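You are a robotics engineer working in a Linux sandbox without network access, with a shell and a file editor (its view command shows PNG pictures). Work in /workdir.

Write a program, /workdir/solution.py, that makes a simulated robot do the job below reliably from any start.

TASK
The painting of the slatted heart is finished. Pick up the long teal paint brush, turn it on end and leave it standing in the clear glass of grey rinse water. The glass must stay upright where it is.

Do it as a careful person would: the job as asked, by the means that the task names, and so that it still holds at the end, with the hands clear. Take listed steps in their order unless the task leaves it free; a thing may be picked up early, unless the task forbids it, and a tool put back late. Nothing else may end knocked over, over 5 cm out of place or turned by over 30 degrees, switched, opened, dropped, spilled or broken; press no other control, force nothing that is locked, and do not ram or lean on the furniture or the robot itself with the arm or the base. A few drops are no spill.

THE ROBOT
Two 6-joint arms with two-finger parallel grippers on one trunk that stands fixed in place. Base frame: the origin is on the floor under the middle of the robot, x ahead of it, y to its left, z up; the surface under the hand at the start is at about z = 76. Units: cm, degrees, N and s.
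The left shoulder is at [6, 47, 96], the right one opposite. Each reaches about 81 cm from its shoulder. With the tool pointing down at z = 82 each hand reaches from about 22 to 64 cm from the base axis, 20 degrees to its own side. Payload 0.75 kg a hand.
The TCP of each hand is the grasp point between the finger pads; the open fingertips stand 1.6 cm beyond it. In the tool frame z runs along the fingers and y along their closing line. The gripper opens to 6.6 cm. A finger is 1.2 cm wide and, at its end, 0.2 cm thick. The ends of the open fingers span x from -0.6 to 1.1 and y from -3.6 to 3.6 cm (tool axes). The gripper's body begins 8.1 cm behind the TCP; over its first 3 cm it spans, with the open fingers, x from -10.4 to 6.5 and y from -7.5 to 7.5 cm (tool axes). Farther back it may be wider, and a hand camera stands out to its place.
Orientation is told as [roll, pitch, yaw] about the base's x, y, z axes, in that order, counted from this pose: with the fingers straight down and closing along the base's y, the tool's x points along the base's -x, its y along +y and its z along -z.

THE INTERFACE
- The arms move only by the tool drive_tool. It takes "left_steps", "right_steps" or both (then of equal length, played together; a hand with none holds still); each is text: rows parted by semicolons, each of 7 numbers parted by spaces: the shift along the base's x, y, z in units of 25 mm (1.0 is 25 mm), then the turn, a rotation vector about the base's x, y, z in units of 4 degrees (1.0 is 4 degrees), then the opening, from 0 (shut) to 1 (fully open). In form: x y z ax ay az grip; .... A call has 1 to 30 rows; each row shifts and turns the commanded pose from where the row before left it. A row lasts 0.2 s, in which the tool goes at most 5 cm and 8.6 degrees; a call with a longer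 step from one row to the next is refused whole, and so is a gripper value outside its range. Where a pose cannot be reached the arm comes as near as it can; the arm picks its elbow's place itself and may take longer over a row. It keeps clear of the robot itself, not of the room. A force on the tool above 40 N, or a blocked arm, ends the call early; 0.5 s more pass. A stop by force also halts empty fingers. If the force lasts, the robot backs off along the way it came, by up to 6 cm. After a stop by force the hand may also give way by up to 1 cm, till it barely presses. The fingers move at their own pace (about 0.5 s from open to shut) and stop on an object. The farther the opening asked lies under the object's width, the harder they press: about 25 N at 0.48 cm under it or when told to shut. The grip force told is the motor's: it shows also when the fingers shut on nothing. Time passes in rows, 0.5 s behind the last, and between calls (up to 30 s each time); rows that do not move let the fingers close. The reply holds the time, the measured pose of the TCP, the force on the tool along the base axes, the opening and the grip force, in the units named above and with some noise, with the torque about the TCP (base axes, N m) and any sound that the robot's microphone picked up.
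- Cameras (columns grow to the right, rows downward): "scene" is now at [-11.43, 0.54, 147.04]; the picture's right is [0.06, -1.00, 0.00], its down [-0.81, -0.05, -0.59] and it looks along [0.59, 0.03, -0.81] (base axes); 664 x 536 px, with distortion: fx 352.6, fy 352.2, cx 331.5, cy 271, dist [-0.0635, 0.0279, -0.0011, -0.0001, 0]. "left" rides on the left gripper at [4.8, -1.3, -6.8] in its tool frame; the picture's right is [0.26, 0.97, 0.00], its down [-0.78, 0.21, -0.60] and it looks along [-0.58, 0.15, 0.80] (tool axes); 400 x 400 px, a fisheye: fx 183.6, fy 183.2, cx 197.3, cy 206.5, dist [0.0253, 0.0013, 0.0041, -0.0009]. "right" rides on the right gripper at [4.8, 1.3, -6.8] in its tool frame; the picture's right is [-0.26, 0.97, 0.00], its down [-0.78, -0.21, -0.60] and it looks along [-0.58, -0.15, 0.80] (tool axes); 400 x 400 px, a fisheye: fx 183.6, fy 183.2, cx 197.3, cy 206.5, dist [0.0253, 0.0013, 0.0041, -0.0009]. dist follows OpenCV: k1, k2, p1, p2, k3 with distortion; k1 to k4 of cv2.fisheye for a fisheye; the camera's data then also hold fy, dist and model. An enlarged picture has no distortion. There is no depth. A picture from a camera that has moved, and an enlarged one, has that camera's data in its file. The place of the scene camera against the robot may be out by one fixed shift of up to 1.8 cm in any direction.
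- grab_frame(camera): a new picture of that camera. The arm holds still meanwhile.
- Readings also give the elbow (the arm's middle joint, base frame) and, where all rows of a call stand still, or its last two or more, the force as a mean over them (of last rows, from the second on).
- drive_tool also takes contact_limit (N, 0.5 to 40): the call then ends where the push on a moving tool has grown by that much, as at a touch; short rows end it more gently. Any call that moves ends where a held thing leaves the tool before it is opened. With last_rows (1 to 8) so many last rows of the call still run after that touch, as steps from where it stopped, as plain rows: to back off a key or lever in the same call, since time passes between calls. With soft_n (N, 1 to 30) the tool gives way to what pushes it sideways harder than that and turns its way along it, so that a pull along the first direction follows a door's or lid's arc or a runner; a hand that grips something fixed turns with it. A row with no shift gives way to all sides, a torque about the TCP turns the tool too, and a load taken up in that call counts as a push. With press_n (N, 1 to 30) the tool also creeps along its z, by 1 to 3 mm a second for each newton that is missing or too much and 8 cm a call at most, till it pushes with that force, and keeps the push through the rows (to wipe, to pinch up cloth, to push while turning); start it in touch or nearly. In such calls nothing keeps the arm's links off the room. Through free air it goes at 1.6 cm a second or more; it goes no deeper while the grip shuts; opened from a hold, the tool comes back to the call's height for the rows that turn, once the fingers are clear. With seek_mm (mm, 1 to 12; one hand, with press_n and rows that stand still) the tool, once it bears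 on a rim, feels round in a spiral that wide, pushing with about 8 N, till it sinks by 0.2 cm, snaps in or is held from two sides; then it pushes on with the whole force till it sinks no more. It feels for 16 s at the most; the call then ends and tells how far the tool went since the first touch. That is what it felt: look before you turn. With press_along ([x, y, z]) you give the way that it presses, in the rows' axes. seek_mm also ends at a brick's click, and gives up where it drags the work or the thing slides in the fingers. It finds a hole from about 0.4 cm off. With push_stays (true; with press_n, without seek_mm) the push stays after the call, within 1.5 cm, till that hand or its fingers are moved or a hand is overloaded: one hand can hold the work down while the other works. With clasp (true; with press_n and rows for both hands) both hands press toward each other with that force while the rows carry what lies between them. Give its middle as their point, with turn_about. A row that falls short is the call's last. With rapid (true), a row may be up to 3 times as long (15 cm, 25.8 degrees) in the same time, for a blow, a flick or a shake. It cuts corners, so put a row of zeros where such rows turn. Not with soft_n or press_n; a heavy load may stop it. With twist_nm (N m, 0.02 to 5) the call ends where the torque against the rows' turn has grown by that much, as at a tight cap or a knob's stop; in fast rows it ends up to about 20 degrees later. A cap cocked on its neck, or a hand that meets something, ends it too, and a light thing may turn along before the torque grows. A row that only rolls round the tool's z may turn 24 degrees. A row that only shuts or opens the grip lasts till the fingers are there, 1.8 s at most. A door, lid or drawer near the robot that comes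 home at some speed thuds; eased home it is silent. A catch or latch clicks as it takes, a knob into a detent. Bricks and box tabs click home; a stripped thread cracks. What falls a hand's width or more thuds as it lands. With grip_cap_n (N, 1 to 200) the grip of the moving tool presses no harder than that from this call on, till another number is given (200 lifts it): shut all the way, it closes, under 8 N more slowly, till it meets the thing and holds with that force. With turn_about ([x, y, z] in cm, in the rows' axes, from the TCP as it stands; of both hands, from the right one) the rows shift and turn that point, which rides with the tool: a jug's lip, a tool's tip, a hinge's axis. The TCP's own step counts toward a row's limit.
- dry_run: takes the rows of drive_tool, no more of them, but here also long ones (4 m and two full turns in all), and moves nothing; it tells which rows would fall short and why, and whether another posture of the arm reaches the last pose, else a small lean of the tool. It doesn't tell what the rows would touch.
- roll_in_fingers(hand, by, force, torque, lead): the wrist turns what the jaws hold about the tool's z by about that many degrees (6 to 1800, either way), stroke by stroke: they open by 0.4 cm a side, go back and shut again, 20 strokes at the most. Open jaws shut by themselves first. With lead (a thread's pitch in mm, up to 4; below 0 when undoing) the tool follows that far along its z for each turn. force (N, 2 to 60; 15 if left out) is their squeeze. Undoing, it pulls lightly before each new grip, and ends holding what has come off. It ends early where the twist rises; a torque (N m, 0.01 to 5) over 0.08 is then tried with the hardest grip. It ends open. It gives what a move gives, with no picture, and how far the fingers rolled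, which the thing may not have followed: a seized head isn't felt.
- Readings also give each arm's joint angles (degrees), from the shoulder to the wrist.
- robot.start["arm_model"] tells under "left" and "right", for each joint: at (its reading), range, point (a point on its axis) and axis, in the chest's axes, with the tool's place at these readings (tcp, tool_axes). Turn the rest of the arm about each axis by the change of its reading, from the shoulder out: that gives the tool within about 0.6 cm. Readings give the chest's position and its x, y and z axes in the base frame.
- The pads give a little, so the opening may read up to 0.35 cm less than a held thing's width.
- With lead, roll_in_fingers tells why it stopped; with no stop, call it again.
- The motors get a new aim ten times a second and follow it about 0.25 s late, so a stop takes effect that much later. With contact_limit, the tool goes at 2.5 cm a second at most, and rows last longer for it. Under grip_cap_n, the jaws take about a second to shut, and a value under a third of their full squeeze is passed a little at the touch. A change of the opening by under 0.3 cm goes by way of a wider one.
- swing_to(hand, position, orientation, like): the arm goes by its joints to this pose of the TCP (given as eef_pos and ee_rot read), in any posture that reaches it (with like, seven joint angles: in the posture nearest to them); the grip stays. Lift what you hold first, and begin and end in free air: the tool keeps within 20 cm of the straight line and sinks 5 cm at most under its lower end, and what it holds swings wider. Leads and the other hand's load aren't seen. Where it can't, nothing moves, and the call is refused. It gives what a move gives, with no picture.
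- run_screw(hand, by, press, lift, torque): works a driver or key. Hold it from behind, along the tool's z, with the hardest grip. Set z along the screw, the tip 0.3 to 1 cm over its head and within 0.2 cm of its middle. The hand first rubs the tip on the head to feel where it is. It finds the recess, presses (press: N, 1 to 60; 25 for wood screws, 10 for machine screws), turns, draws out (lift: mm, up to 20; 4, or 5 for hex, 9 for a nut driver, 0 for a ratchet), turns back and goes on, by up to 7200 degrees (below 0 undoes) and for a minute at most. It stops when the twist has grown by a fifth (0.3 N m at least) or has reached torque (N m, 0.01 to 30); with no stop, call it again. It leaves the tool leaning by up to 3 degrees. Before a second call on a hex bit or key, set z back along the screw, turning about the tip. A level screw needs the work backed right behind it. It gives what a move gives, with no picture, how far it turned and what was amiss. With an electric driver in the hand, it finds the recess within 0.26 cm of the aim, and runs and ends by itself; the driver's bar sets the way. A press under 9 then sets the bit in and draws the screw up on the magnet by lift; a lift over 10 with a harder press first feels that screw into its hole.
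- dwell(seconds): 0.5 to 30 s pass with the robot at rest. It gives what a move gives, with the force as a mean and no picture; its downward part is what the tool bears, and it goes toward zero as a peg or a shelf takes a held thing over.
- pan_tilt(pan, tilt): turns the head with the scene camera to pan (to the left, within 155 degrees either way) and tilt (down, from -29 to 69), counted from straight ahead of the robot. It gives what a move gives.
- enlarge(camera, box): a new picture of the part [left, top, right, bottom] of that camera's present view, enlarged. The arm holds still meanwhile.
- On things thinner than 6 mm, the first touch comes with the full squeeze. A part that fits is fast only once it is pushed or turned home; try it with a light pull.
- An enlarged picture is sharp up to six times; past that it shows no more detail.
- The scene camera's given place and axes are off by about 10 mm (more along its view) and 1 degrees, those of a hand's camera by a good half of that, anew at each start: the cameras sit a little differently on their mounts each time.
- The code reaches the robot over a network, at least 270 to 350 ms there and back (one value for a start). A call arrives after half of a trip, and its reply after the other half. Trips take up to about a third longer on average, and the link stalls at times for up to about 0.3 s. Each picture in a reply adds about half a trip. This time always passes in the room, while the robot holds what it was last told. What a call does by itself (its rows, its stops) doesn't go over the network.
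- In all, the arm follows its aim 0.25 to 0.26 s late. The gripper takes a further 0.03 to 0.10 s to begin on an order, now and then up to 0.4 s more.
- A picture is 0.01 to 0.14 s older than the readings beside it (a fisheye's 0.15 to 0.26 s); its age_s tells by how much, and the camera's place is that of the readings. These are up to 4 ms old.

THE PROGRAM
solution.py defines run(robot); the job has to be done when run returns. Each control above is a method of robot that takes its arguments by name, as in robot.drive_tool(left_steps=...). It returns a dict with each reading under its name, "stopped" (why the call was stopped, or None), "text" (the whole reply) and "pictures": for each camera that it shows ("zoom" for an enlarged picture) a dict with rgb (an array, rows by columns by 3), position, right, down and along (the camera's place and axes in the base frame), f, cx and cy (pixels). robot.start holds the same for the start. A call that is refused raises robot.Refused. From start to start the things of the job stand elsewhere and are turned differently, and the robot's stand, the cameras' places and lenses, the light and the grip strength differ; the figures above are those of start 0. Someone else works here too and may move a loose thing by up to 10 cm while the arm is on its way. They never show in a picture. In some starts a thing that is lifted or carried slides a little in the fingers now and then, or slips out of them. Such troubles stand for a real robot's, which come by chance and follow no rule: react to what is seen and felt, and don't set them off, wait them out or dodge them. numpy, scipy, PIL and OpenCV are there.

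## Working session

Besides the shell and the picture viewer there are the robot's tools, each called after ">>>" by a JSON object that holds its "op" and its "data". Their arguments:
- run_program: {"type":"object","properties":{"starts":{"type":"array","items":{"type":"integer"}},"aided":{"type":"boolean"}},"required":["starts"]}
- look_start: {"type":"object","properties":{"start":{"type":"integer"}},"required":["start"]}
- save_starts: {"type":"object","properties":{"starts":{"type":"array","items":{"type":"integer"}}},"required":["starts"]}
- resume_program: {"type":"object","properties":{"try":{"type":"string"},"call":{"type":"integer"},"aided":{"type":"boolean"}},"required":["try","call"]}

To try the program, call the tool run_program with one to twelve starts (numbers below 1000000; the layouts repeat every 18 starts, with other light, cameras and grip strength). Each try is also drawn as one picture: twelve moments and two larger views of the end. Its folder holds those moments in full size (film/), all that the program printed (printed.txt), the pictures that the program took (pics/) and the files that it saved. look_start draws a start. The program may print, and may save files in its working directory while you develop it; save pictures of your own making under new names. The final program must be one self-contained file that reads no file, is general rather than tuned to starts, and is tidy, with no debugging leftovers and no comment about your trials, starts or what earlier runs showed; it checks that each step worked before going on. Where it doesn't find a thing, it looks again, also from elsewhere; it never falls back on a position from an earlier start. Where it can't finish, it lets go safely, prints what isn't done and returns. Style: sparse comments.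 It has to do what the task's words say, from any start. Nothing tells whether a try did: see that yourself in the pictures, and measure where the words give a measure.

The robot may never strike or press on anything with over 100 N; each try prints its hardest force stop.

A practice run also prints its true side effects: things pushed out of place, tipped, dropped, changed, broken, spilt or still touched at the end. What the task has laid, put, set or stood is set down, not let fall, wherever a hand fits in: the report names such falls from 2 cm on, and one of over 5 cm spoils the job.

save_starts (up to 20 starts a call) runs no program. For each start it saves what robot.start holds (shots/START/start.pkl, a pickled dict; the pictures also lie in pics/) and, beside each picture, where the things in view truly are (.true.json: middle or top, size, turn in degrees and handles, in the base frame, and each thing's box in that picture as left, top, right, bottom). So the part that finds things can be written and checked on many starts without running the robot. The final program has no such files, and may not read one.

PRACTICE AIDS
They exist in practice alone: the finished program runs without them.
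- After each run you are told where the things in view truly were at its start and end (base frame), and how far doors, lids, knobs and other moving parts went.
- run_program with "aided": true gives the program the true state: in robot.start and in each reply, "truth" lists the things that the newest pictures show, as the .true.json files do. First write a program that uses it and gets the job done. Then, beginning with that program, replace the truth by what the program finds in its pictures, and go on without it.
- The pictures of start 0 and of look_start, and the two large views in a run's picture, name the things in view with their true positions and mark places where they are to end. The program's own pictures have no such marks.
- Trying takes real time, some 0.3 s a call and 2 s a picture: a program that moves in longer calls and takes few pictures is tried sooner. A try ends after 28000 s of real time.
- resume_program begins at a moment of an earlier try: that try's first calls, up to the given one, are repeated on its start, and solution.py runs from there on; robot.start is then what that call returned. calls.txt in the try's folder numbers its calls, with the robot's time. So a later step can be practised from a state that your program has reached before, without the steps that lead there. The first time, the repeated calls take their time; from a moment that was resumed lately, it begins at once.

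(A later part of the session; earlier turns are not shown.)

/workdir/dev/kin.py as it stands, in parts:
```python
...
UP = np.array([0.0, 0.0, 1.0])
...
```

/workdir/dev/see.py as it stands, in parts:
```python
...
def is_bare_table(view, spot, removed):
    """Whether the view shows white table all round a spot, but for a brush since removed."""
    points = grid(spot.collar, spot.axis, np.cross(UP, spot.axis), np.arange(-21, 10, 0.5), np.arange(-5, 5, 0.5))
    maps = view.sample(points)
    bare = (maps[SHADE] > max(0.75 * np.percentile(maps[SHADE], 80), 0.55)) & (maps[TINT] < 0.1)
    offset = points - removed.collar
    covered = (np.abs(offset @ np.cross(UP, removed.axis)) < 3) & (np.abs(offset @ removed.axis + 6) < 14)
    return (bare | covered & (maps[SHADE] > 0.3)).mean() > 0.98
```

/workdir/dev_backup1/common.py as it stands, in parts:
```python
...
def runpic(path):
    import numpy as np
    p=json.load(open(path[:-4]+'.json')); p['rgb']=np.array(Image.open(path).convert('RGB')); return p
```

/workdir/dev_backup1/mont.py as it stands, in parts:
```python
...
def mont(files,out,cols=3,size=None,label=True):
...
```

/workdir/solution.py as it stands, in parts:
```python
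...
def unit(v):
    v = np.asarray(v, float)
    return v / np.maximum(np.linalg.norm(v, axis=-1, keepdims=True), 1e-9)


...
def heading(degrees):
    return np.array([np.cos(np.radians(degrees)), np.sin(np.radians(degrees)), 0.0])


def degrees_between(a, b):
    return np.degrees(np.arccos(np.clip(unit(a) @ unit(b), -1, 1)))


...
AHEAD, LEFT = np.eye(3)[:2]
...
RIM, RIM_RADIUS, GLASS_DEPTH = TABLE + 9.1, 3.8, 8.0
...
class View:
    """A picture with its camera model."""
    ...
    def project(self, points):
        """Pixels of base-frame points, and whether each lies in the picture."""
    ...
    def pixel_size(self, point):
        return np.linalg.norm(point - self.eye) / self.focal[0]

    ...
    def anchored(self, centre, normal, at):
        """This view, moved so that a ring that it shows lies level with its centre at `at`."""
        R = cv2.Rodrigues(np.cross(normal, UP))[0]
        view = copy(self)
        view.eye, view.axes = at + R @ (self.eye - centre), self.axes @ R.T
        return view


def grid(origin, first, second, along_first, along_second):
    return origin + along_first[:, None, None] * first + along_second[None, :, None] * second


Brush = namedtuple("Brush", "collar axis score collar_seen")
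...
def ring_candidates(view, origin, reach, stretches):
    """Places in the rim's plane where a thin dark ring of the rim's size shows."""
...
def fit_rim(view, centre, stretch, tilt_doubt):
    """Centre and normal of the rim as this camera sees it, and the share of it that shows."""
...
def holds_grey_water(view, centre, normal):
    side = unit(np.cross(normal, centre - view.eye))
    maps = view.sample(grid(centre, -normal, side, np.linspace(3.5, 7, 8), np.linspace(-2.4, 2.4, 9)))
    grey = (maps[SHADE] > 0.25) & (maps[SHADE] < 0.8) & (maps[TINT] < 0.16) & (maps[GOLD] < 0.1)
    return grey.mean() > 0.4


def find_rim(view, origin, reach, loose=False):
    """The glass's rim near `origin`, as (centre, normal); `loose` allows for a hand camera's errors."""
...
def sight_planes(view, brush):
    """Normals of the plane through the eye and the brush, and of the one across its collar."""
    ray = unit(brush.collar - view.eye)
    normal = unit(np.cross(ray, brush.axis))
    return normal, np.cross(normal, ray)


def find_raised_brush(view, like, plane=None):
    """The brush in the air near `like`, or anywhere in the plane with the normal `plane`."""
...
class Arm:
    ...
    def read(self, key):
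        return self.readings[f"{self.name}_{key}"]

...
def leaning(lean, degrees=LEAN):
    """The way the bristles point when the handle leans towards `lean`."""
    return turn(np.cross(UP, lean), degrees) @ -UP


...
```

```bash
cd /workdir; cat dev/build.py; head -20 dev/kin.py; python3 -m pyflakes solution.py 2>&1 | head; awk 'length>112' solution.py | wc -l; awk '{print length}' solution.py | sort -n | tail -3; grep -n "dbg\|truth\|open(\|pickle\|start [0-9]\|trial" solution.py
```

```text
import sys
final='final' in sys.argv
parts=['kin','const','view','see','arm','plan','job']+([] if final else ['dbg'])
s=''.join(open(f'/workdir/dev/{p}.py').read() for p in parts)
if final: s=''.join(l for l in s.splitlines(True) if not l.rstrip().endswith('# dbg'))
compile(s,'solution.py','exec')
open('/workdir/solution.py','w').write(s); print(len(s.splitlines()),'lines')
from collections import namedtuple
from copy import copy
from itertools import product

import cv2
import numpy as np
from scipy.optimize import least_squares
from scipy.spatial.transform import Rotation

UP = np.array([0.0, 0.0, 1.0])
TOOL_DOWN = np.diag([-1.0, 1.0, -1.0])


def unit(v):
    v = np.asarray(v, float)
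    return v / np.maximum(np.linalg.norm(v, axis=-1, keepdims=True), 1e-9)


def turn(axis, degrees):
    return cv2.Rodrigues(unit(axis) * np.radians(degrees))[0]
python3.13: No module named pyflakes
1
111
111
114
```

```bash
cd /workdir; python3 - <<'E'
import ast,collections
src=open('solution.py').read()
t=ast.parse(src)
names=collections.Counter()
defs=set()
for n in ast.walk(t):
    if isinstance(n,ast.Name):
        if isinstance(n.ctx,ast.Load): names[n.id]+=1
        else: defs.add(n.id)
    elif isinstance(n,ast.Attribute):
        if isinstance(n.ctx,ast.Load): names[n.attr]+=1
        else: defs.add(n.attr)
    elif isinstance(n,(ast.FunctionDef,ast.ClassDef)): defs.add(n.name)
    elif isinstance(n,ast.arg): defs.add(n.arg)
    elif isinstance(n,ast.alias): defs.add(n.asname or n.name)
print([d for d in defs if names[d]==0])
# per function unused locals
for f in ast.walk(t):
    if isinstance(f,ast.FunctionDef):
        st={n.id for n in ast.walk(f) if isinstance(n,ast.Name) and isinstance(n.ctx,ast.Store)}|{a.arg for a in f.args.args}
        ld={n.id for n in ast.walk(f) if isinstance(n,ast.Name) and isinstance(n.ctx,ast.Load)}
        u=st-ld-{'_','self'}
        if u: print(f.name,u)
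E
```

```text
['__init__', '_', 'run']
```

```bash
cd /workdir; python3 - <<'E'
p='dev/kin.py'
s=open(p).read()
s='''"""Stand the long teal brush, bristles down, in the glass of rinse water.

One hand takes the brush from the table, turns it on end and lowers it into the glass. The scene
camera and the free hand's camera measure it against the rim on the way, and check the result.
"""
'''+s
open(p,'w').write(s)
p='dev/see.py'
s=open(p).read()
old="    points = grid(spot.collar, spot.axis, np.cross(UP, spot.axis), np.arange(-21, 10, 0.5), np.arange(-5, 5, 0.5))\n"
assert old in s
s=s.replace(old,"    side = np.cross(UP, spot.axis)\n    points = grid(spot.collar, spot.axis, side, np.arange(-21, 10, 0.5), np.arange(-5, 5, 0.5))\n")
open(p,'w').write(s)
E
python3 dev/build.py final; awk 'length>105 {print FILENAME": "FNR": "length}' solution.py
```

```text
1162 lines
solution.py: 389: 106
solution.py: 393: 111
solution.py: 434: 106
solution.py: 477: 107
solution.py: 538: 106
solution.py: 541: 111
solution.py: 657: 107
solution.py: 663: 108
solution.py: 701: 110
solution.py: 1050: 110
```

>>> {"op": "run_program", "data": {"starts": [108,109,110,111,112,113,114,115,116,117,118,119]}}

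```text
start 108: the program ran to its end; ended at 100 s after 59 calls; force stops 0; side effects: none; picture: runs/033_start108/film.png
truly, at the start (base frame, cm): teal flat brush middle [50.6, -24.2, 76.4], turned 92.0 degrees; rinse glass middle [45.7, 16.6, 80.6], turned -152.0 degrees
truly, at the end (base frame, cm): teal flat brush middle [50.0, 16.7, 86.7], turned 180.0 degrees; rinse glass middle [45.7, 16.6, 80.6], turned -152.0 degrees; small wooden heart middle [62.9, 36.0, 76.3], turned -80.0 degrees; fine brush middle [69.9, 9.1, 76.4], turned -2.0 degrees; wide brush middle [71.0, 4.6, 76.5], turned 2.0 degrees; wooden star middle [69.3, 42.6, 76.3], turned -70.0 degrees; pine plaque middle [68.0, 22.0, 76.6], turned -90.0 degrees; wooden tag middle [76.0, 37.0, 76.3], turned -102.0 degrees
The brush stands in the glass.

start 109: the program ran to its end; ended at 83 s after 52 calls; force stops 0; side effects: none; picture: runs/033_start109/film.png
truly, at the start (base frame, cm): teal flat brush middle [38.0, -10.4, 76.4], turned 139.0 degrees; rinse glass middle [41.2, 13.2, 80.6], turned -104.0 degrees
truly, at the end (base frame, cm): teal flat brush middle [45.7, 12.1, 87.3], turned 165.0 degrees; rinse glass middle [41.2, 13.2, 80.6], turned -104.0 degrees; small wooden heart middle [62.9, 36.0, 76.3], turned -80.0 degrees; pine plaque middle [68.0, 22.0, 76.6], turned -90.0 degrees; fine brush middle [69.9, 9.0, 76.4], turned -2.0 degrees; wooden star middle [69.3, 42.6, 76.3], turned -70.0 degrees; wide brush middle [71.0, 4.6, 76.5], turned 2.0 degrees
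The brush stands in the glass.

start 110: the program ran to its end; ended at 205 s after 109 calls; force stops 0; side effects: none; picture: runs/033_start110/film.png
truly, at the start (base frame, cm): teal flat brush middle [42.7, -15.9, 76.4], turned 4.0 degrees; rinse glass middle [40.0, 12.7, 80.6], turned 31.0 degrees
truly, at the end (base frame, cm): teal flat brush middle [44.5, 12.0, 87.3], turned 175.0 degrees; rinse glass middle [40.0, 12.7, 80.6], turned 31.0 degrees; small wooden heart middle [62.9, 46.0, 76.3], turned -80.0 degrees; pine plaque middle [68.0, 32.0, 76.6], turned -90.0 degrees
Setback: the brush is not where it was
Setback: right arm: stopped in row 7 (right hand): the held thing left the tool; the commanded pose is now the measured one
Setback: right arm: stopped in row 8 (right hand): the held thing left the tool; the commanded pose is now the measured one
The brush stands in the glass.

start 111: the program ran to its end; ended at 89 s after 56 calls; force stops 0; side effects: none; picture: runs/033_start111/film.png
truly, at the start (base frame, cm): teal flat brush middle [37.0, -18.8, 76.4], turned -116.0 degrees; rinse glass middle [40.3, 10.6, 80.6], turned 13.0 degrees; slatted wooden heart middle [67.9, -26.8, 76.4], turned 154.0 degrees; paint-stained paper middle [68.7, -36.3, 76.0]; fine brush middle [59.9, 9.0, 76.4], turned -2.0 degrees; pine plaque middle [58.0, 22.0, 76.6], turned -90.0 degrees
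truly, at the end (base frame, cm): teal flat brush middle [44.5, 10.5, 86.8], turned -180.0 degrees; rinse glass middle [40.3, 10.6, 80.6], turned 13.0 degrees; small wooden heart middle [52.9, 36.0, 76.3], turned -80.0 degrees; wooden star middle [59.3, 42.6, 76.3], turned -70.0 degrees; pine plaque middle [58.0, 22.0, 76.6], turned -90.0 degrees; fine brush middle [59.9, 9.0, 76.4], turned -2.0 degrees; wide brush middle [61.0, 4.6, 76.5], turned 2.0 degrees; wooden tag middle [66.0, 37.0, 76.3], turned -102.0 degrees
The brush stands in the glass.

start 112: the program ran to its end; ended at 86 s after 54 calls; force stops 0; side effects: none; picture: runs/033_start112/film.png
truly, at the start (base frame, cm): teal flat brush middle [32.5, -10.7, 76.4], turned -75.0 degrees; rinse glass middle [32.6, 19.9, 80.6], turned -139.0 degrees; pine plaque middle [58.0, 22.0, 76.6], turned -90.0 degrees; small wooden heart middle [52.9, 36.0, 76.3], turned -80.0 degrees; fine brush middle [59.9, 9.1, 76.4], turned -2.0 degrees; wide brush middle [61.0, 4.6, 76.5], turned 2.0 degrees; wooden star middle [59.3, 42.6, 76.3], turned -70.0 degrees
truly, at the end (base frame, cm): teal flat brush middle [37.2, 19.6, 87.3], turned 180.0 degrees; rinse glass middle [32.6, 19.9, 80.6], turned -139.0 degrees; fine brush middle [59.9, 9.1, 76.4], turned -2.0 degrees; pine plaque middle [58.0, 22.0, 76.6], turned -90.0 degrees; wide brush middle [61.0, 4.6, 76.5], turned 2.0 degrees; small wooden heart middle [52.9, 36.0, 76.3], turned -80.0 degrees
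The brush stands in the glass.

start 113: the program ran to its end; ended at 105 s after 63 calls; force stops 0; side effects: none; picture: runs/033_start113/film.png
truly, at the start (base frame, cm): teal flat brush middle [33.8, -11.1, 76.4], turned -26.0 degrees; rinse glass middle [37.3, 8.2, 80.6], turned -134.0 degrees
truly, at the end (base frame, cm): teal flat brush middle [41.6, 8.0, 86.8], turned -177.0 degrees; rinse glass middle [37.3, 8.2, 80.6], turned -134.0 degrees; small wooden heart middle [57.9, 31.0, 76.3], turned -80.0 degrees; wooden star middle [64.3, 37.6, 76.3], turned -70.0 degrees; fine brush middle [64.9, 4.1, 76.4], turned -2.0 degrees; wide brush middle [66.0, -0.4, 76.5], turned 2.0 degrees; pine plaque middle [63.0, 17.0, 76.6], turned -90.0 degrees; wooden tag middle [71.0, 32.0, 76.3], turned -102.0 degrees
The brush stands in the glass.

start 114: the program ran to its end; ended at 93 s after 53 calls; force stops 0; side effects: none; picture: runs/033_start114/film.png
truly, at the start (base frame, cm): teal flat brush middle [34.5, -11.9, 76.4], turned 57.0 degrees; rinse glass middle [32.5, 8.2, 80.6], turned 22.0 degrees
truly, at the end (base frame, cm): teal flat brush middle [37.0, 9.2, 87.3], turned -166.0 degrees; rinse glass middle [32.5, 8.2, 80.6], turned 22.0 degrees; fine brush middle [64.9, 4.1, 76.4], turned -2.0 degrees; wide brush middle [66.0, -0.4, 76.5], turned 2.0 degrees; small wooden heart middle [57.9, 31.0, 76.3], turned -80.0 degrees; pine plaque middle [63.0, 17.0, 76.6], turned -90.0 degrees
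The brush stands in the glass.

start 115: the program ran to its end; ended at 87 s after 56 calls; force stops 0; side effects: none; picture: runs/033_start115/film.png
truly, at the start (base frame, cm): teal flat brush middle [32.0, -14.9, 76.4], turned -106.0 degrees; rinse glass middle [43.9, 12.9, 80.6], turned -98.0 degrees
truly, at the end (base frame, cm): teal flat brush middle [48.3, 11.8, 87.3], turned 164.0 degrees; rinse glass middle [43.9, 12.9, 80.6], turned -98.0 degrees; small wooden heart middle [57.9, 31.0, 76.3], turned -80.0 degrees; wooden star middle [64.3, 37.6, 76.3], turned -70.0 degrees; fine brush middle [64.9, 4.1, 76.4], turned -2.0 degrees; wide brush middle [66.0, -0.4, 76.5], turned 2.0 degrees; pine plaque middle [63.0, 17.0, 76.6], turned -90.0 degrees; wooden tag middle [71.0, 32.0, 76.3], turned -102.0 degrees; sanding block middle [75.0, 15.0, 77.4], turned -85.0 degrees
The brush stands in the glass.

start 116: the program ran to its end; ended at 145 s after 84 calls; force stops 0; side effects: none; picture: runs/033_start116/film.png
truly, at the start (base frame, cm): teal flat brush middle [32.9, -10.2, 76.4], turned -68.0 degrees; rinse glass middle [42.9, 8.5, 80.6], turned -65.0 degrees; fine brush middle [64.9, 14.1, 76.4], turned -2.0 degrees; pine plaque middle [63.0, 27.0, 76.6], turned -90.0 degrees; wide brush middle [66.0, 9.6, 76.5], turned 2.0 degrees
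truly, at the end (base frame, cm): teal flat brush middle [46.9, 7.2, 86.8], turned 165.0 degrees; rinse glass middle [42.9, 8.5, 80.6], turned -65.0 degrees; small wooden heart middle [57.9, 41.0, 76.3], turned -80.0 degrees; pine plaque middle [63.0, 27.0, 76.6], turned -90.0 degrees; fine brush middle [64.9, 14.1, 76.4], turned -2.0 degrees; wooden star middle [64.3, 47.6, 76.3], turned -70.0 degrees; wide brush middle [66.0, 9.6, 76.5], turned 2.0 degrees
Setback: right arm: stopped in row 9 (right hand): the held thing left the tool; the commanded pose is now the measured one
Setback: the brush is not seen standing in the glass
The brush stands in the glass.

start 117: the program ran to its end; ended at 102 s after 57 calls; force stops 0; side effects: none; picture: runs/033_start117/film.png
truly, at the start (base frame, cm): teal flat brush middle [34.4, 9.3, 76.4], turned -30.0 degrees; rinse glass middle [52.0, 31.6, 80.6], turned 101.0 degrees
truly, at the end (base frame, cm): teal flat brush middle [54.6, 35.0, 86.7], turned -124.0 degrees; rinse glass middle [52.0, 31.6, 80.6], turned 101.0 degrees; small wooden heart middle [57.9, 51.0, 76.3], turned -80.0 degrees; pine plaque middle [63.0, 37.0, 76.6], turned -90.0 degrees; wooden star middle [64.3, 57.6, 76.3], turned -70.0 degrees; wooden tag middle [71.0, 52.0, 76.3], turned -102.0 degrees; sanding block middle [75.0, 35.0, 77.4], turned -85.0 degrees; fine brush middle [65.0, 24.0, 76.4], turned -2.0 degrees; wide brush middle [66.0, 19.6, 76.5], turned 2.0 degrees; slatted wooden heart middle [72.9, -11.8, 76.4], turned 154.0 degrees
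The brush stands in the glass.

start 118: the program ran to its end; ended at 92 s after 55 calls; force stops 0; side effects: none; picture: runs/033_start118/film.png
truly, at the start (base frame, cm): teal flat brush middle [46.2, -10.1, 76.4], turned 101.0 degrees; rinse glass middle [33.9, 7.8, 80.6], turned 82.0 degrees
truly, at the end (base frame, cm): teal flat brush middle [37.0, 4.8, 86.7], turned 140.0 degrees; rinse glass middle [33.9, 7.8, 80.6], turned 82.0 degrees; small wooden heart middle [57.9, 41.0, 76.3], turned -80.0 degrees
The brush stands in the glass.

start 119: the program ran to its end; ended at 88 s after 57 calls; force stops 0; side effects: none; picture: runs/033_start119/film.png
truly, at the start (base frame, cm): teal flat brush middle [30.1, -17.4, 76.4], turned -84.0 degrees; rinse glass middle [40.7, 10.3, 80.6], turned 162.0 degrees; pine plaque middle [58.0, 12.0, 76.6], turned -90.0 degrees; small wooden heart middle [52.9, 26.0, 76.3], turned -80.0 degrees; fine brush middle [59.9, -0.9, 76.4], turned -2.0 degrees; wooden star middle [59.3, 32.6, 76.3], turned -70.0 degrees; wide brush middle [61.0, -5.4, 76.5], turned 2.0 degrees
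truly, at the end (base frame, cm): teal flat brush middle [45.3, 11.0, 87.3], turned -174.0 degrees; rinse glass middle [40.7, 10.3, 80.6], turned 162.0 degrees; small wooden heart middle [52.9, 26.0, 76.3], turned -80.0 degrees; fine brush middle [59.9, -0.9, 76.4], turned -2.0 degrees; wooden star middle [59.3, 32.6, 76.3], turned -70.0 degrees; wide brush middle [61.0, -5.4, 76.5], turned 2.0 degrees; pine plaque middle [58.0, 12.0, 76.6], turned -90.0 degrees; wooden tag middle [66.0, 27.0, 76.3], turned -102.0 degrees; sanding block middle [70.0, 10.0, 77.4], turned -85.0 degrees
The brush stands in the glass.
```

View /workdir/runs/033_start110/film.png

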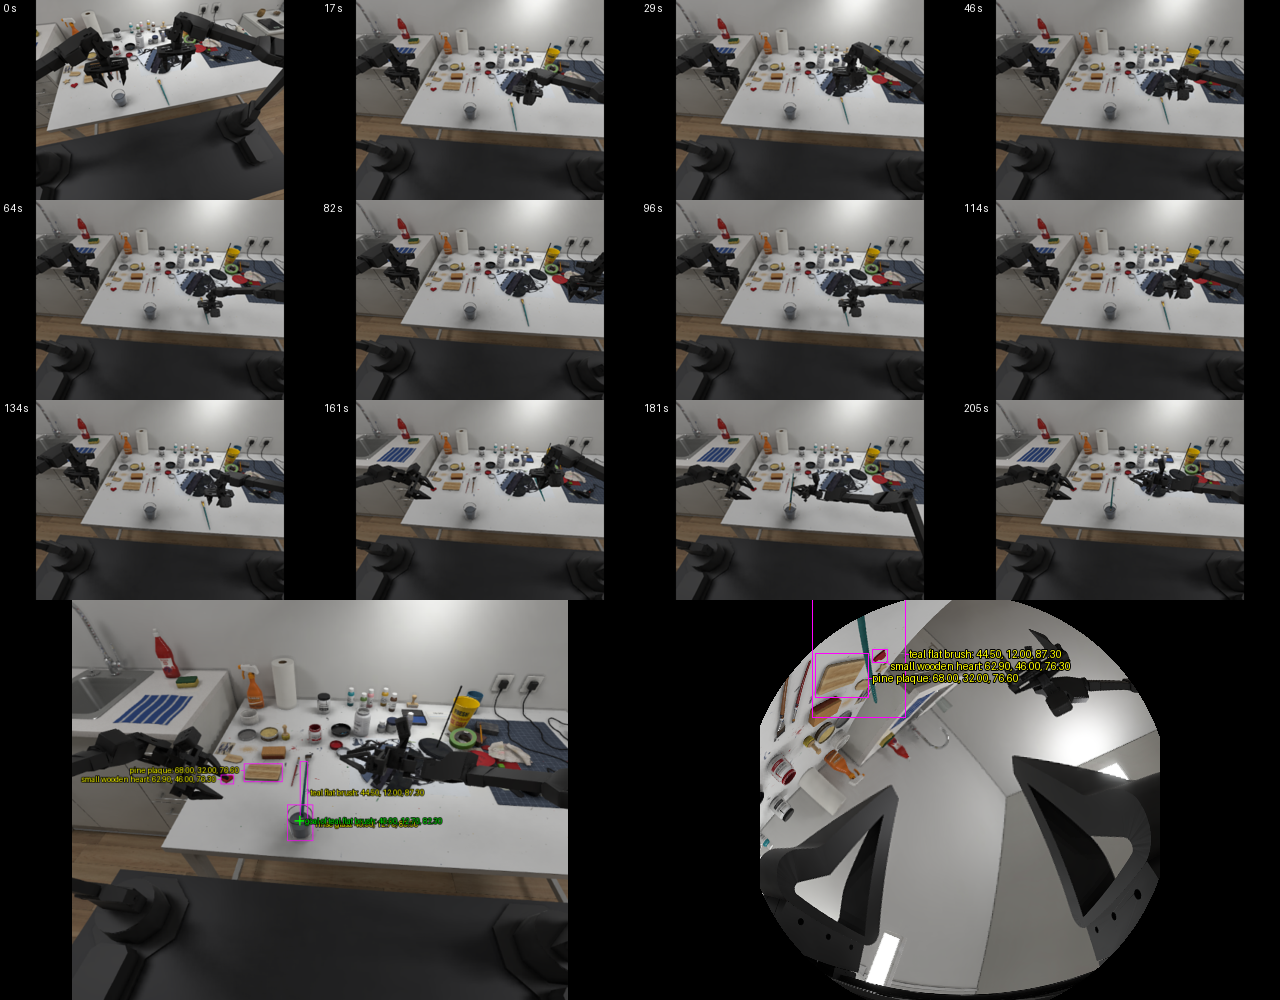

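View /workdir/runs/033_start116/film.png

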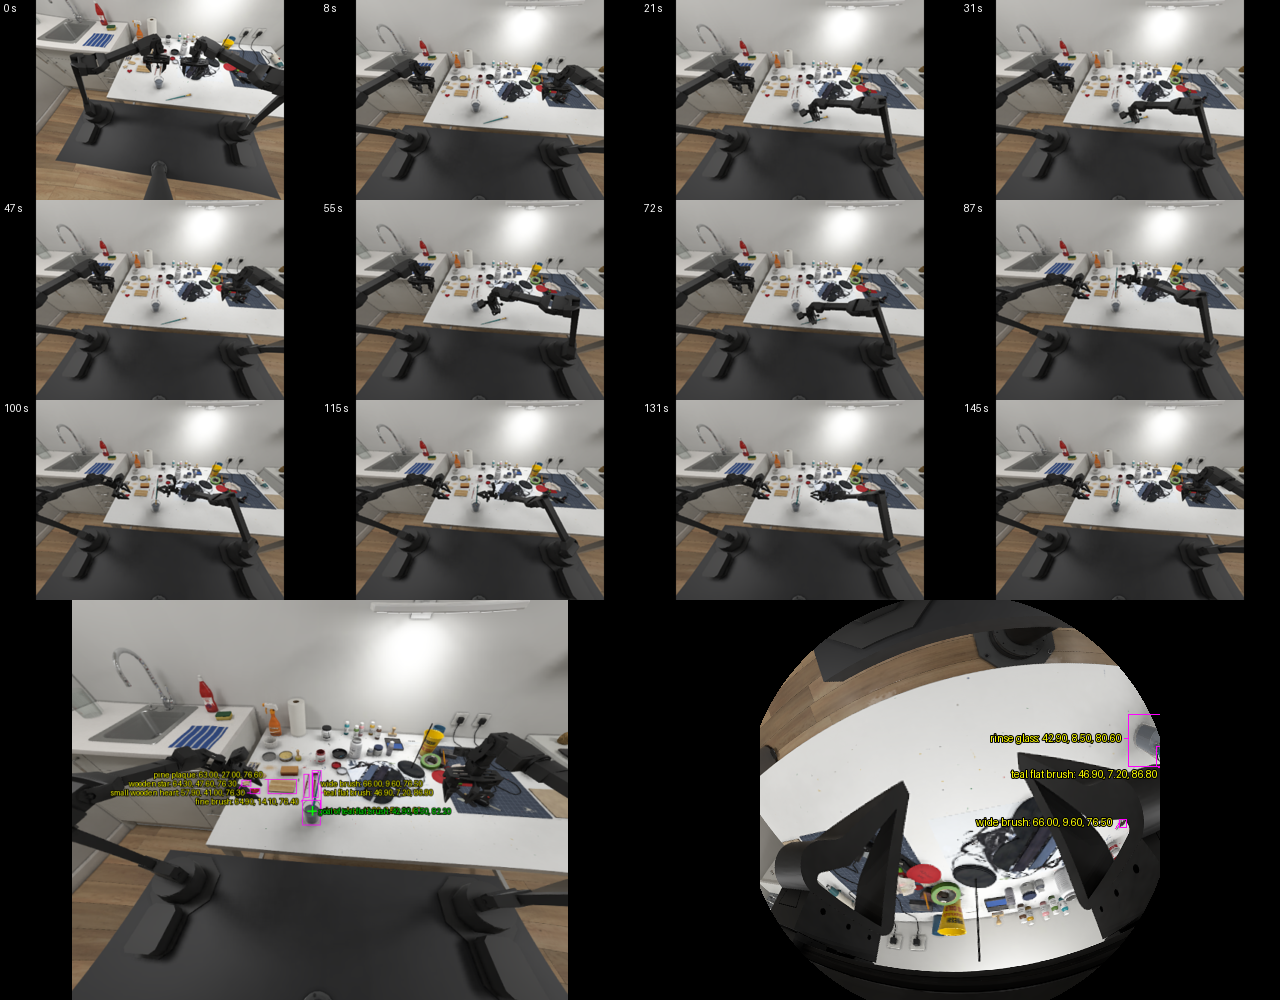

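```bash
cd /workdir; cut -c1-230 runs/033_start116/calls.txt | sed -n 1,50p; ls runs/033_start116
```

```text
1 3.3 s drive_tool
2 6.3 s drive_tool
3 7.8 s pan_tilt
4 8.1 s grab_frame
5 15.2 s drive_tool
6 15.5 s grab_frame
7 17.5 s drive_tool
8 18.5 s drive_tool
9 18.9 s grab_frame
10 20.4 s drive_tool
11 21.5 s drive_tool
12 23.1 s drive_tool
13 24.4 s drive_tool
14 25.7 s drive_tool
15 26.9 s drive_tool
16 28.2 s drive_tool
17 29.4 s drive_tool
18 29.8 s grab_frame
19 31.2 s drive_tool
20 32.5 s drive_tool
21 34.4 s drive_tool
22 36.9 s drive_tool
23 38.6 s drive_tool
24 40.6 s drive_tool
25 41.9 s drive_tool
26 46.9 s drive_tool
27 47.2 s grab_frame
28 54.4 s drive_tool
29 54.8 s grab_frame
30 56.7 s drive_tool
31 57.7 s drive_tool
32 58.1 s grab_frame
33 59.6 s drive_tool
34 60.6 s drive_tool
35 62.3 s drive_tool
36 63.6 s drive_tool
37 64.8 s drive_tool
38 66.1 s drive_tool
39 67.3 s drive_tool
40 68.6 s drive_tool
41 69.0 s grab_frame
42 70.5 s drive_tool
43 71.7 s drive_tool
44 73.6 s drive_tool
45 76.7 s drive_tool
46 82.0 s drive_tool
47 87.2 s drive_tool
48 87.5 s grab_frame
49 88.8 s drive_tool
50 89.1 s enlarge
calls.txt
film
film.png
pics
printed.txt
solution.py
```

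```bash
cd /workdir; sed -n 50,90p runs/033_start116/calls.txt; ls runs/033_start116/pics | grep png | tail -16; cat dev/mont.py; cat dev/common.py
```

```text
50 89.1 s enlarge
51 90.0 s enlarge
52 93.4 s drive_tool
53 94.4 s drive_tool
54 95.5 s drive_tool
55 95.8 s enlarge
56 96.7 s enlarge
57 100.0 s drive_tool
58 101.1 s drive_tool
59 102.1 s drive_tool
60 102.5 s enlarge
61 103.4 s enlarge
62 106.7 s drive_tool
63 107.8 s drive_tool
64 108.1 s enlarge
65 108.9 s enlarge
66 111.0 s grab_frame
67 114.5 s drive_tool
68 114.9 s enlarge
69 115.8 s enlarge
70 117.6 s grab_frame
71 121.9 s drive_tool
72 123.2 s drive_tool
73 125.0 s drive_tool
74 126.5 s drive_tool
75 127.7 s drive_tool
76 130.6 s drive_tool
77 133.1 s drive_tool
78 133.4 s enlarge
79 134.2 s enlarge
80 140.8 s drive_tool
81 141.2 s enlarge
82 141.9 s enlarge
83 143.8 s enlarge
84 144.5 s enlarge
069_zoom.png
070_zoom.png
075_zoom.png
076_zoom.png
080_zoom.png
081_zoom.png
082_left.png
085_zoom.png
086_zoom.png
087_left.png
097_zoom.png
098_zoom.png
101_zoom.png
102_zoom.png
103_zoom.png
104_zoom.png
import sys
from PIL import Image, ImageDraw
def mont(files,out,cols=3,size=None,label=True):
    ims=[Image.open(f).convert('RGB') if isinstance(f,str) else Image.fromarray(f) for f in files]
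    if size: ims=[i.resize((size,int(i.height*size/i.width)),Image.LANCZOS) for i in ims]
    w=max(i.width for i in ims);h=max(i.height for i in ims)
    rows=(len(ims)+cols-1)//cols
    W=Image.new('RGB',(w*cols,h*rows))
    for k,i in enumerate(ims):
        W.paste(i,((k%cols)*w,(k//cols)*h))
        if label and isinstance(files[k],str): ImageDraw.Draw(W).text(((k%cols)*w+3,(k//cols)*h+3),'/'.join(files[k].split('/')[-3::2]),fill=(255,0,0))
    W.save(out)
if __name__=='__main__':
    mont(sys.argv[4:],sys.argv[1],int(sys.argv[2]),int(sys.argv[3]) or None)
import json,pickle,glob,time,sys
from PIL import Image
def load(*parts):
    g={}
    exec(compile(''.join(open(f'/workdir/dev/{p}.py').read() for p in parts),'sol','exec'),g)
    return g
def shot(i):
    s=pickle.load(open(f'/workdir/shots/{i}/start.pkl','rb'))
    T={t['name']:t for t in json.load(open(f'/workdir/shots/{i}/pics/000_scene.true.json'))['things']}
    return s,T
def runpic(path):
    import numpy as np
    p=json.load(open(path[:-4]+'.json')); p['rgb']=np.array(Image.open(path).convert('RGB')); return p
```

```bash
cd /workdir; P=runs/033_start116/pics; python3 dev/mont.py /tmp/m.png 3 420 $P/097_zoom.png $P/101_zoom.png $P/103_zoom.png $P/098_zoom.png $P/102_zoom.png $P/104_zoom.png
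```

```text
(no output)
```

View /tmp/m.png

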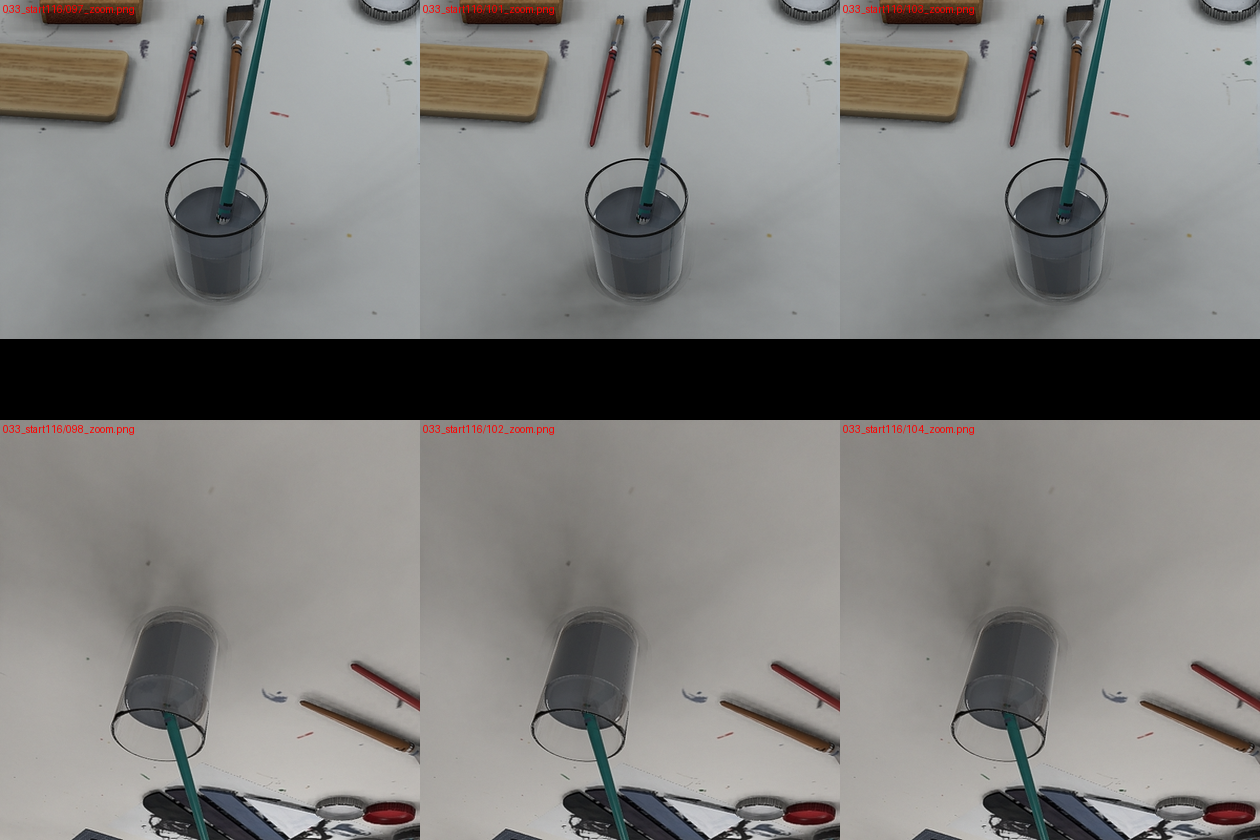

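```bash
cd /workdir; cat > /tmp/t9.py <<'E'
import sys; sys.path.insert(0,'/workdir/dev')
from common import *
g={}; exec(open('/workdir/solution.py').read(),g); globals().update(g)
np.set_printoptions(precision=2,suppress=True)
P='/workdir/runs/033_start116/pics/'
glass=np.array([42.9,8.5,RIM])
for lean_deg in (-15,):
  lean=heading(lean_deg)
  axis=leaning(lean,32)
  like=Brush(glass+3.2*lean+3*axis,axis,0.,False)
  for a,b in (('097','098'),('101','102'),('103','104')):
    sights=[]
    for n,loose in ((a,False),(b,True)):
        v=View(runpic(P+n+'_zoom.png'))
        rim=find_rim(v,glass,7,loose)
        print(n,'eye',v.eye,'rim',rim)
        v=v.anchored(*rim,glass)
        br=find_raised_brush(v,like)
        print('   ',br)
        sights.append((v,br))
    normals = np.array([sight_planes(*s)[0] for s in sights])
    offsets = [n @ (view.eye - glass) for n, (view, _) in zip(normals, sights)]
    crossing = np.linalg.lstsq(normals[:, :2], offsets, rcond=None)[0]
    print('normals',normals,'cross',crossing,np.hypot(*crossing),'axis',unit(np.cross(*normals)), degrees_between(*normals))
E
python3 /tmp/t9.py
```

```text
097 eye [-10.64   0.87 148.03] rim (array([43.24,  9.05, 85.11]), array([-0., -0.,  1.]))
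    Brush(collar=array([53.21,  5.33, 97.02]), axis=array([ 0.51, -0.16,  0.84]), score=np.float32(16.26348), collar_seen=np.False_)
098 eye [ 34.68  35.22 102.65] rim (array([43.55,  8.28, 89.01]), array([-0.01,  0.04,  1.  ]))
    Brush(collar=array([53.79,  5.98, 97.14]), axis=array([ 0.56, -0.1 ,  0.82]), score=np.float32(11.490169), collar_seen=np.False_)
normals [[-0.05 -0.99 -0.16]
 [-0.73 -0.53  0.43]] cross [ 2.59 -0.93] 2.7523632340862334 axis [-0.58  0.15 -0.8 ] 60.353105660142084
101 eye [-10.64   0.87 148.03] rim (array([43.23,  9.05, 85.12]), array([-0., -0.,  1.]))
    Brush(collar=array([53.21,  5.32, 97.01]), axis=array([ 0.51, -0.16,  0.84]), score=np.float32(16.25725), collar_seen=np.False_)
102 eye [ 34.68  35.21 102.64] rim (array([43.55,  8.26, 88.97]), array([-0.  ,  0.03,  1.  ]))
    Brush(collar=array([53.78,  5.97, 97.15]), axis=array([ 0.56, -0.1 ,  0.82]), score=np.float32(11.538896), collar_seen=np.False_)
normals [[-0.05 -0.99 -0.16]
 [-0.73 -0.53  0.43]] cross [ 2.57 -0.93] 2.7282239956451235 axis [-0.58  0.15 -0.8 ] 60.64513408440369
103 eye [-10.64   0.87 148.03] rim (array([43.23,  9.05, 85.12]), array([-0., -0.,  1.]))
    Brush(collar=array([53.21,  5.32, 97.02]), axis=array([ 0.51, -0.16,  0.84]), score=np.float32(16.26006), collar_seen=np.False_)
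104 eye [ 34.68  35.21 102.63] rim (array([43.55,  8.25, 88.96]), array([-0.01,  0.03,  1.  ]))
    Brush(collar=array([53.8 ,  5.98, 97.13]), axis=array([ 0.56, -0.1 ,  0.82]), score=np.float32(11.561908), collar_seen=np.False_)
normals [[-0.05 -0.99 -0.16]
 [-0.73 -0.53  0.43]] cross [ 2.57 -0.93] 2.7310064652840866 axis [-0.59  0.15 -0.8 ] 60.707656155303745
```

```bash
cd /workdir; cat > /tmp/t9.py <<'E'
import sys; sys.path.insert(0,'/workdir/dev')
from common import *
g={}; exec(open('/workdir/solution.py').read(),g); globals().update(g)
np.set_printoptions(precision=2,suppress=True,linewidth=200)
P='/workdir/runs/033_start116/pics/'
rng=np.random.default_rng(0)
V={n:View(runpic(P+n+'_zoom.png')) for n in ('097','098')}
for k in range(24):
    glass=np.array([42.9,8.5,RIM])+rng.normal(0,[1.5,1.5,0.7])
    ld=rng.uniform(-40,30)
    lean=heading(ld)
    axis=leaning(lean,32)
    like=Brush(glass+3.2*lean+3*axis,axis,0.,False)
    sights=[];info=[]
    for n,loose in (('097',False),('098',True)):
        v=V[n]
        rim=find_rim(v,glass,7,loose)
        if not rim: info.append('norim'); continue
        v=v.anchored(*rim,glass)
        br=find_raised_brush(v,like)
        info.append((rim[0],rim[1],br and round(float(br.score),1)))
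        sights.append((v,br))
    if len(sights)<2: print(glass,info); continue
    normals = np.array([sight_planes(*s)[0] for s in sights])
    offsets = [n @ (view.eye - glass) for n, (view, _) in zip(normals, sights)]
    crossing = np.linalg.lstsq(normals[:, :2], offsets, rcond=None)[0]
    print(glass,round(ld),'cross',crossing,round(np.hypot(*crossing),2),'axis',unit(np.cross(*normals)),*info[0],*info[1])
E
python3 /tmp/t9.py
```

```text
[43.09  8.3  85.55] -39 cross [ 2.58 -0.93] 2.74 axis [-0.58  0.15 -0.8 ] [43.24  9.05 85.11] [-0. -0.  1.] 16.3 [43.57  8.23 88.96] [-0.01  0.03  1.  ] 12.0
[42.1   9.04 86.01] 11 cross [ 2.76 -0.93] 2.91 axis [-0.58  0.15 -0.8 ] [43.24  9.05 85.11] [-0. -0.  1.] 16.3 [43.68  7.86 88.92] [-0.02  0.09  1.  ] 11.5
[41.84  6.6  84.66] -40 cross [ 4.08 -1.  ] 4.2 axis [ 0.61 -0.15  0.78] [43.24  9.05 85.12] [-0. -0.  1.] 12.4 [44.48  3.47 86.84] [-0.09  0.14  0.99] 13.6
[39.41  8.17 84.23] -28 cross [ 2.57 -0.93] 2.73 axis [-0.59  0.15 -0.8 ] [43.26  9.06 85.09] [-0. -0.  1.] 16.3 [43.57  8.22 88.94] [-0.01  0.03  1.  ] 11.8
[42.08  8.03 85.39] -10 cross [ 2.59 -0.93] 2.75 axis [-0.59  0.15 -0.8 ] [43.24  9.05 85.11] [-0. -0.  1.] 16.2 [43.57  8.22 88.97] [-0.01  0.04  1.  ] 11.5
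[42.71 10.55 84.63] 5 cross [ 2.58 -0.93] 2.74 axis [-0.58  0.15 -0.8 ] [43.25  9.06 85.1 ] [-0. -0.  1.] 16.3 [43.57  8.23 88.96] [-0.01  0.03  1.  ] 11.3
[44.26  8.64 84.58] 29 cross [ 1.22 -0.86] 1.49 axis [-0.59  0.15 -0.79] [43.26  9.06 85.08] [-0. -0.  1.] 16.3 [45.08  2.96 83.06] [-0.05  0.1   0.99] 13.9
[42.21  8.83 84.39] -13 cross [ 1.22 -0.86] 1.49 axis [ 0.59 -0.15  0.79] [43.26  9.06 85.08] [-0. -0.  1.] 12.2 [45.1   2.89 83.  ] [-0.05  0.11  0.99] 13.9
[42.66  9.31 85.25] -18 cross [ 2.59 -0.93] 2.75 axis [-0.58  0.15 -0.8 ] [43.27  9.06 85.08] [-0. -0.  1.] 16.2 [43.57  8.23 88.97] [-0.01  0.04  1.  ] 11.6
[41.92  8.31 85.65] -15 cross [ 2.7  -0.93] 2.86 axis [-0.58  0.15 -0.8 ] [43.23  9.05 85.12] [-0. -0.  1.] 16.3 [43.59  8.13 89.03] [-0.02  0.07  1.  ] 11.6
[41.01 10.77 86.04] -16 cross [ 2.76 -0.94] 2.92 axis [-0.58  0.15 -0.8 ] [43.25  9.06 85.1 ] [-0. -0.  1.] 16.3 [43.68  7.87 88.93] [-0.02  0.09  1.  ] 11.7
[43.3   8.03 86.12] 4 cross [ 2.76 -0.94] 2.91 axis [-0.58  0.15 -0.8 ] [43.25  9.06 85.1 ] [-0. -0.  1.] 16.3 [43.68  7.87 88.93] [-0.02  0.09  1.  ] 11.5
[45.6  10.47 85.35] -23 cross [ 2.58 -0.93] 2.74 axis [-0.58  0.15 -0.8 ] [43.26  9.06 85.09] [-0. -0.  1.] 16.2 [43.56  8.23 88.96] [-0.01  0.03  1.  ] 11.7
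[42.89  9.48 84.2 ] -29 cross [ 1.23 -0.86] 1.51 axis [-0.6   0.15 -0.79] [43.27  9.06 85.08] [-0. -0.  1.] 16.2 [45.03  3.09 83.14] [-0.05  0.1   0.99] 14.1
[43.54  9.54 84.27] -36 cross [ 1.23 -0.87] 1.51 axis [-0.59  0.15 -0.79] [43.24  9.06 85.11] [-0. -0.  1.] 16.3 [45.07  2.97 83.08] [-0.05  0.1   0.99] 14.4
[42.25  6.75 86.32] 1 cross [ 2.75 -0.93] 2.91 axis [-0.58  0.15 -0.8 ] [43.23  9.05 85.13] [-0. -0.  1.] 16.2 [43.69  7.85 88.92] [-0.02  0.09  1.  ] 11.5
[43.39  8.11 86.21] 26 cross [ 2.76 -0.93] 2.91 axis [-0.58  0.15 -0.8 ] [43.22  9.05 85.14] [-0. -0.  1.] 16.3 [43.68  7.87 88.93] [-0.02  0.09  1.  ] 11.6
[43.85  5.19 85.14] 25 cross [ 2.59 -0.93] 2.75 axis [-0.58  0.15 -0.8 ] [43.26  9.06 85.09] [-0. -0.  1.] 16.3 [43.57  8.22 88.96] [-0.01  0.03  1.  ] 11.3
[44.41  7.57 86.38] 30 cross [ 2.76 -0.94] 2.91 axis [-0.58  0.15 -0.8 ] [43.24  9.05 85.11] [-0. -0.  1.] 16.3 [43.69  7.85 88.91] [-0.02  0.09  1.  ] 11.7
[41.91  9.9  85.13] -5 cross [ 2.58 -0.93] 2.74 axis [-0.58  0.15 -0.8 ] [43.25  9.06 85.1 ] [-0. -0.  1.] 16.3 [43.57  8.23 88.96] [-0.01  0.03  1.  ] 11.4
[43.18  7.55 84.84] 11 cross [ 6.39 -1.11] 6.49 axis [-0.71  0.14 -0.69] [43.24  9.06 85.11] [-0. -0.  1.] 16.3 [45.73 -2.87 84.49] [-0.17  0.02  0.99] 15.5
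[40.98  9.45 85.51] 11 cross [ 2.6  -0.93] 2.76 axis [-0.58  0.15 -0.8 ] [43.26  9.06 85.1 ] [-0. -0.  1.] 16.3 [43.55  8.28 89.01] [-0.01  0.04  1.  ] 11.2
[41.77 11.03 84.9 ] 20 cross [ 2.58 -0.93] 2.74 axis [-0.58  0.15 -0.8 ] [43.26  9.06 85.09] [-0. -0.  1.] 16.3 [43.56  8.24 88.97] [-0.01  0.03  1.  ] 11.3
[42.25  7.4  85.27] 28 cross [ 2.58 -0.93] 2.74 axis [-0.58  0.15 -0.8 ] [43.23  9.05 85.12] [-0. -0.  1.] 16.3 [43.56  8.24 88.97] [-0.01  0.03  1.  ] 11.3
```

```bash
cd /workdir; cat > /tmp/t10.py <<'E'
import sys; sys.path.insert(0,'/workdir/dev')
from common import *
from mont import mont
g={}; exec(open('/workdir/solution.py').read(),g); globals().update(g)
np.set_printoptions(precision=2,suppress=True,linewidth=200)
P='/workdir/runs/033_start116/pics/'
pic=runpic(P+'098_zoom.png'); view=View(pic)
print(pic['rgb'].shape, view.pixel_size(np.array([43,8,85.])))
ims=[]
for origin in ([43.18,7.55,84.84],[44.26,8.64,84.58],[42.08,8.03,85.39]):
    origin=np.array(origin)
    stretches = [(a * b, a) for a in (0.86, 0.93, 1, 1.07, 1.15) for b in (0.86, 0.93, 1, 1.07, 1.15)]
    tried=[]; im=pic['rgb'].copy()
    for sc, centre, stretch in ring_candidates(view, origin, 7, stretches):
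        if all(np.linalg.norm(centre - other) > 0.6 for other in tried):
            gw=holds_grey_water(view, centre, UP)
            if not gw: continue
            tried.append(centre)
            c, n, share = fit_rim(view, centre, stretch, 0.06)
            print(round(sc,2),centre,np.round(stretch,2),gw,'->',c,n,round(share,2))
            a=unit(np.cross(n,AHEAD)); b=np.cross(n,a)
            t=np.linspace(0,6.3,60)[:,None]
            uv=view.project(c+3.8*(np.cos(t)*a+np.sin(t)*b))[0]
            if len(tried)<=5: cv2.polylines(im,[uv.astype(np.int32)],True,[(255,0,0),(0,255,0),(0,0,255),(255,255,0),(255,0,255)][len(tried)-1],1)
            if len(tried)>=9: break
    print()
    ims.append(im[250:,50:450])
mont(ims,'/tmp/m.png',3,520)
E
python3 /tmp/t10.py
```

```text
(400, 400, 3) 0.0989113745754046
0.3 [43.73  7.46 84.84] [0.8  0.86] True -> [45.14  2.78 81.87] [ 0.05 -0.07  1.  ] 0.37
0.29 [45.14 -1.39 84.84] [0.93 0.93] True -> [45.73 -2.83 84.51] [-0.17  0.02  0.99] 0.58
0.29 [44.9   0.23 84.84] [1.15 1.  ] True -> [45.18 -0.46 84.55] [0.06 0.18 0.98] 0.47
0.28 [44.4   5.7  84.84] [0.99 0.86] True -> [45.08  2.92 83.  ] [-0.05  0.11  0.99] 0.58
0.28 [44.84 -0.83 84.84] [0.8  0.93] True -> [45.71 -2.92 84.38] [-0.17  0.04  0.98] 0.54
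0.26 [45.81  1.56 84.84] [0.99 1.15] True -> [43.57  8.22 88.96] [-0.01  0.03  1.  ] 0.63
0.26 [44.55  1.82 84.84] [0.74 0.86] True -> [45.32 -1.24 83.82] [0.11 0.1  0.99] 0.46
0.24 [44.65  1.07 84.84] [0.93 0.93] True -> [45.29 -1.07 84.01] [0.09 0.13 0.99] 0.47
0.23 [44.32  0.45 84.84] [0.99 0.86] True -> [46.52 -7.37 81.42] [-0.11  0.28  0.96] 0.49

0.29 [43.82  7.28 84.58] [0.86 0.86] True -> [45.17  2.71 81.82] [ 0.05 -0.07  1.  ] 0.34
0.29 [45.27 -0.43 84.58] [1.23 1.07] True -> [45.21  0.02 84.96] [-0.01  0.21  0.98] 0.53
0.28 [44.26  5.32 84.58] [1.07 0.93] True -> [45.09  2.92 83.03] [-0.05  0.1   0.99] 0.54
0.28 [44.59  4.77 84.58] [0.92 0.86] True -> [45.16  3.2  83.48] [-0.01  0.02  1.  ] 0.49
0.28 [44.98 -1.46 84.58] [0.8  0.93] True -> [45.94 -3.68 84.06] [-0.15  0.04  0.99] 0.49
0.27 [45.9   1.13 84.58] [0.99 1.15] True -> [43.57  8.23 88.96] [-0.01  0.03  1.  ] 0.63
0.26 [44.03  6.7  84.58] [0.93 0.93] True -> [45.08  3.08 82.53] [0.02 0.09 1.  ] 0.34
0.24 [45.51 -2.2  84.58] [1.   0.93] True -> [45.76 -2.92 84.48] [-0.16  0.02  0.99] 0.58
0.24 [44.51 -0.17 84.58] [0.99 0.86] True -> [46.45 -7.05 81.66] [-0.14  0.27  0.95] 0.51

0.31 [43.93  6.46 85.39] [0.99 0.86] True -> [45.04  3.04 83.07] [-0.05  0.11  0.99] 0.53
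0.31 [44.86 -0.28 85.39] [0.93 0.93] True -> [45.74 -2.88 84.49] [-0.17  0.02  0.99] 0.58
0.3 [45.65  2.52 85.39] [0.99 1.15] True -> [43.56  8.27 89.01] [-0.01  0.04  1.  ] 0.64
0.29 [43.29  8.36 85.39] [0.74 0.86] True -> [45.15  2.76 81.86] [ 0.05 -0.07  1.  ] 0.33
0.28 [43.57  7.79 85.39] [0.92 0.86] True -> [45.01  3.39 82.83] [-0.02  0.1   0.99] 0.32
0.27 [44.98  1.18 85.39] [1.23 1.07] True -> [45.06  0.75 85.41] [-0.06  0.2   0.98] 0.53
0.26 [45.69  1.89 85.39] [1.15 1.15] True -> [43.55  8.27 88.99] [-0.01  0.04  1.  ] 0.64
0.25 [44.42  1.8  85.39] [1.   0.93] True -> [45.22 -0.78 84.23] [0.09 0.15 0.98] 0.47
0.24 [44.58  0.29 85.39] [0.74 0.86] True -> [45.97 -3.79 84.01] [-0.15  0.04  0.99] 0.42
```

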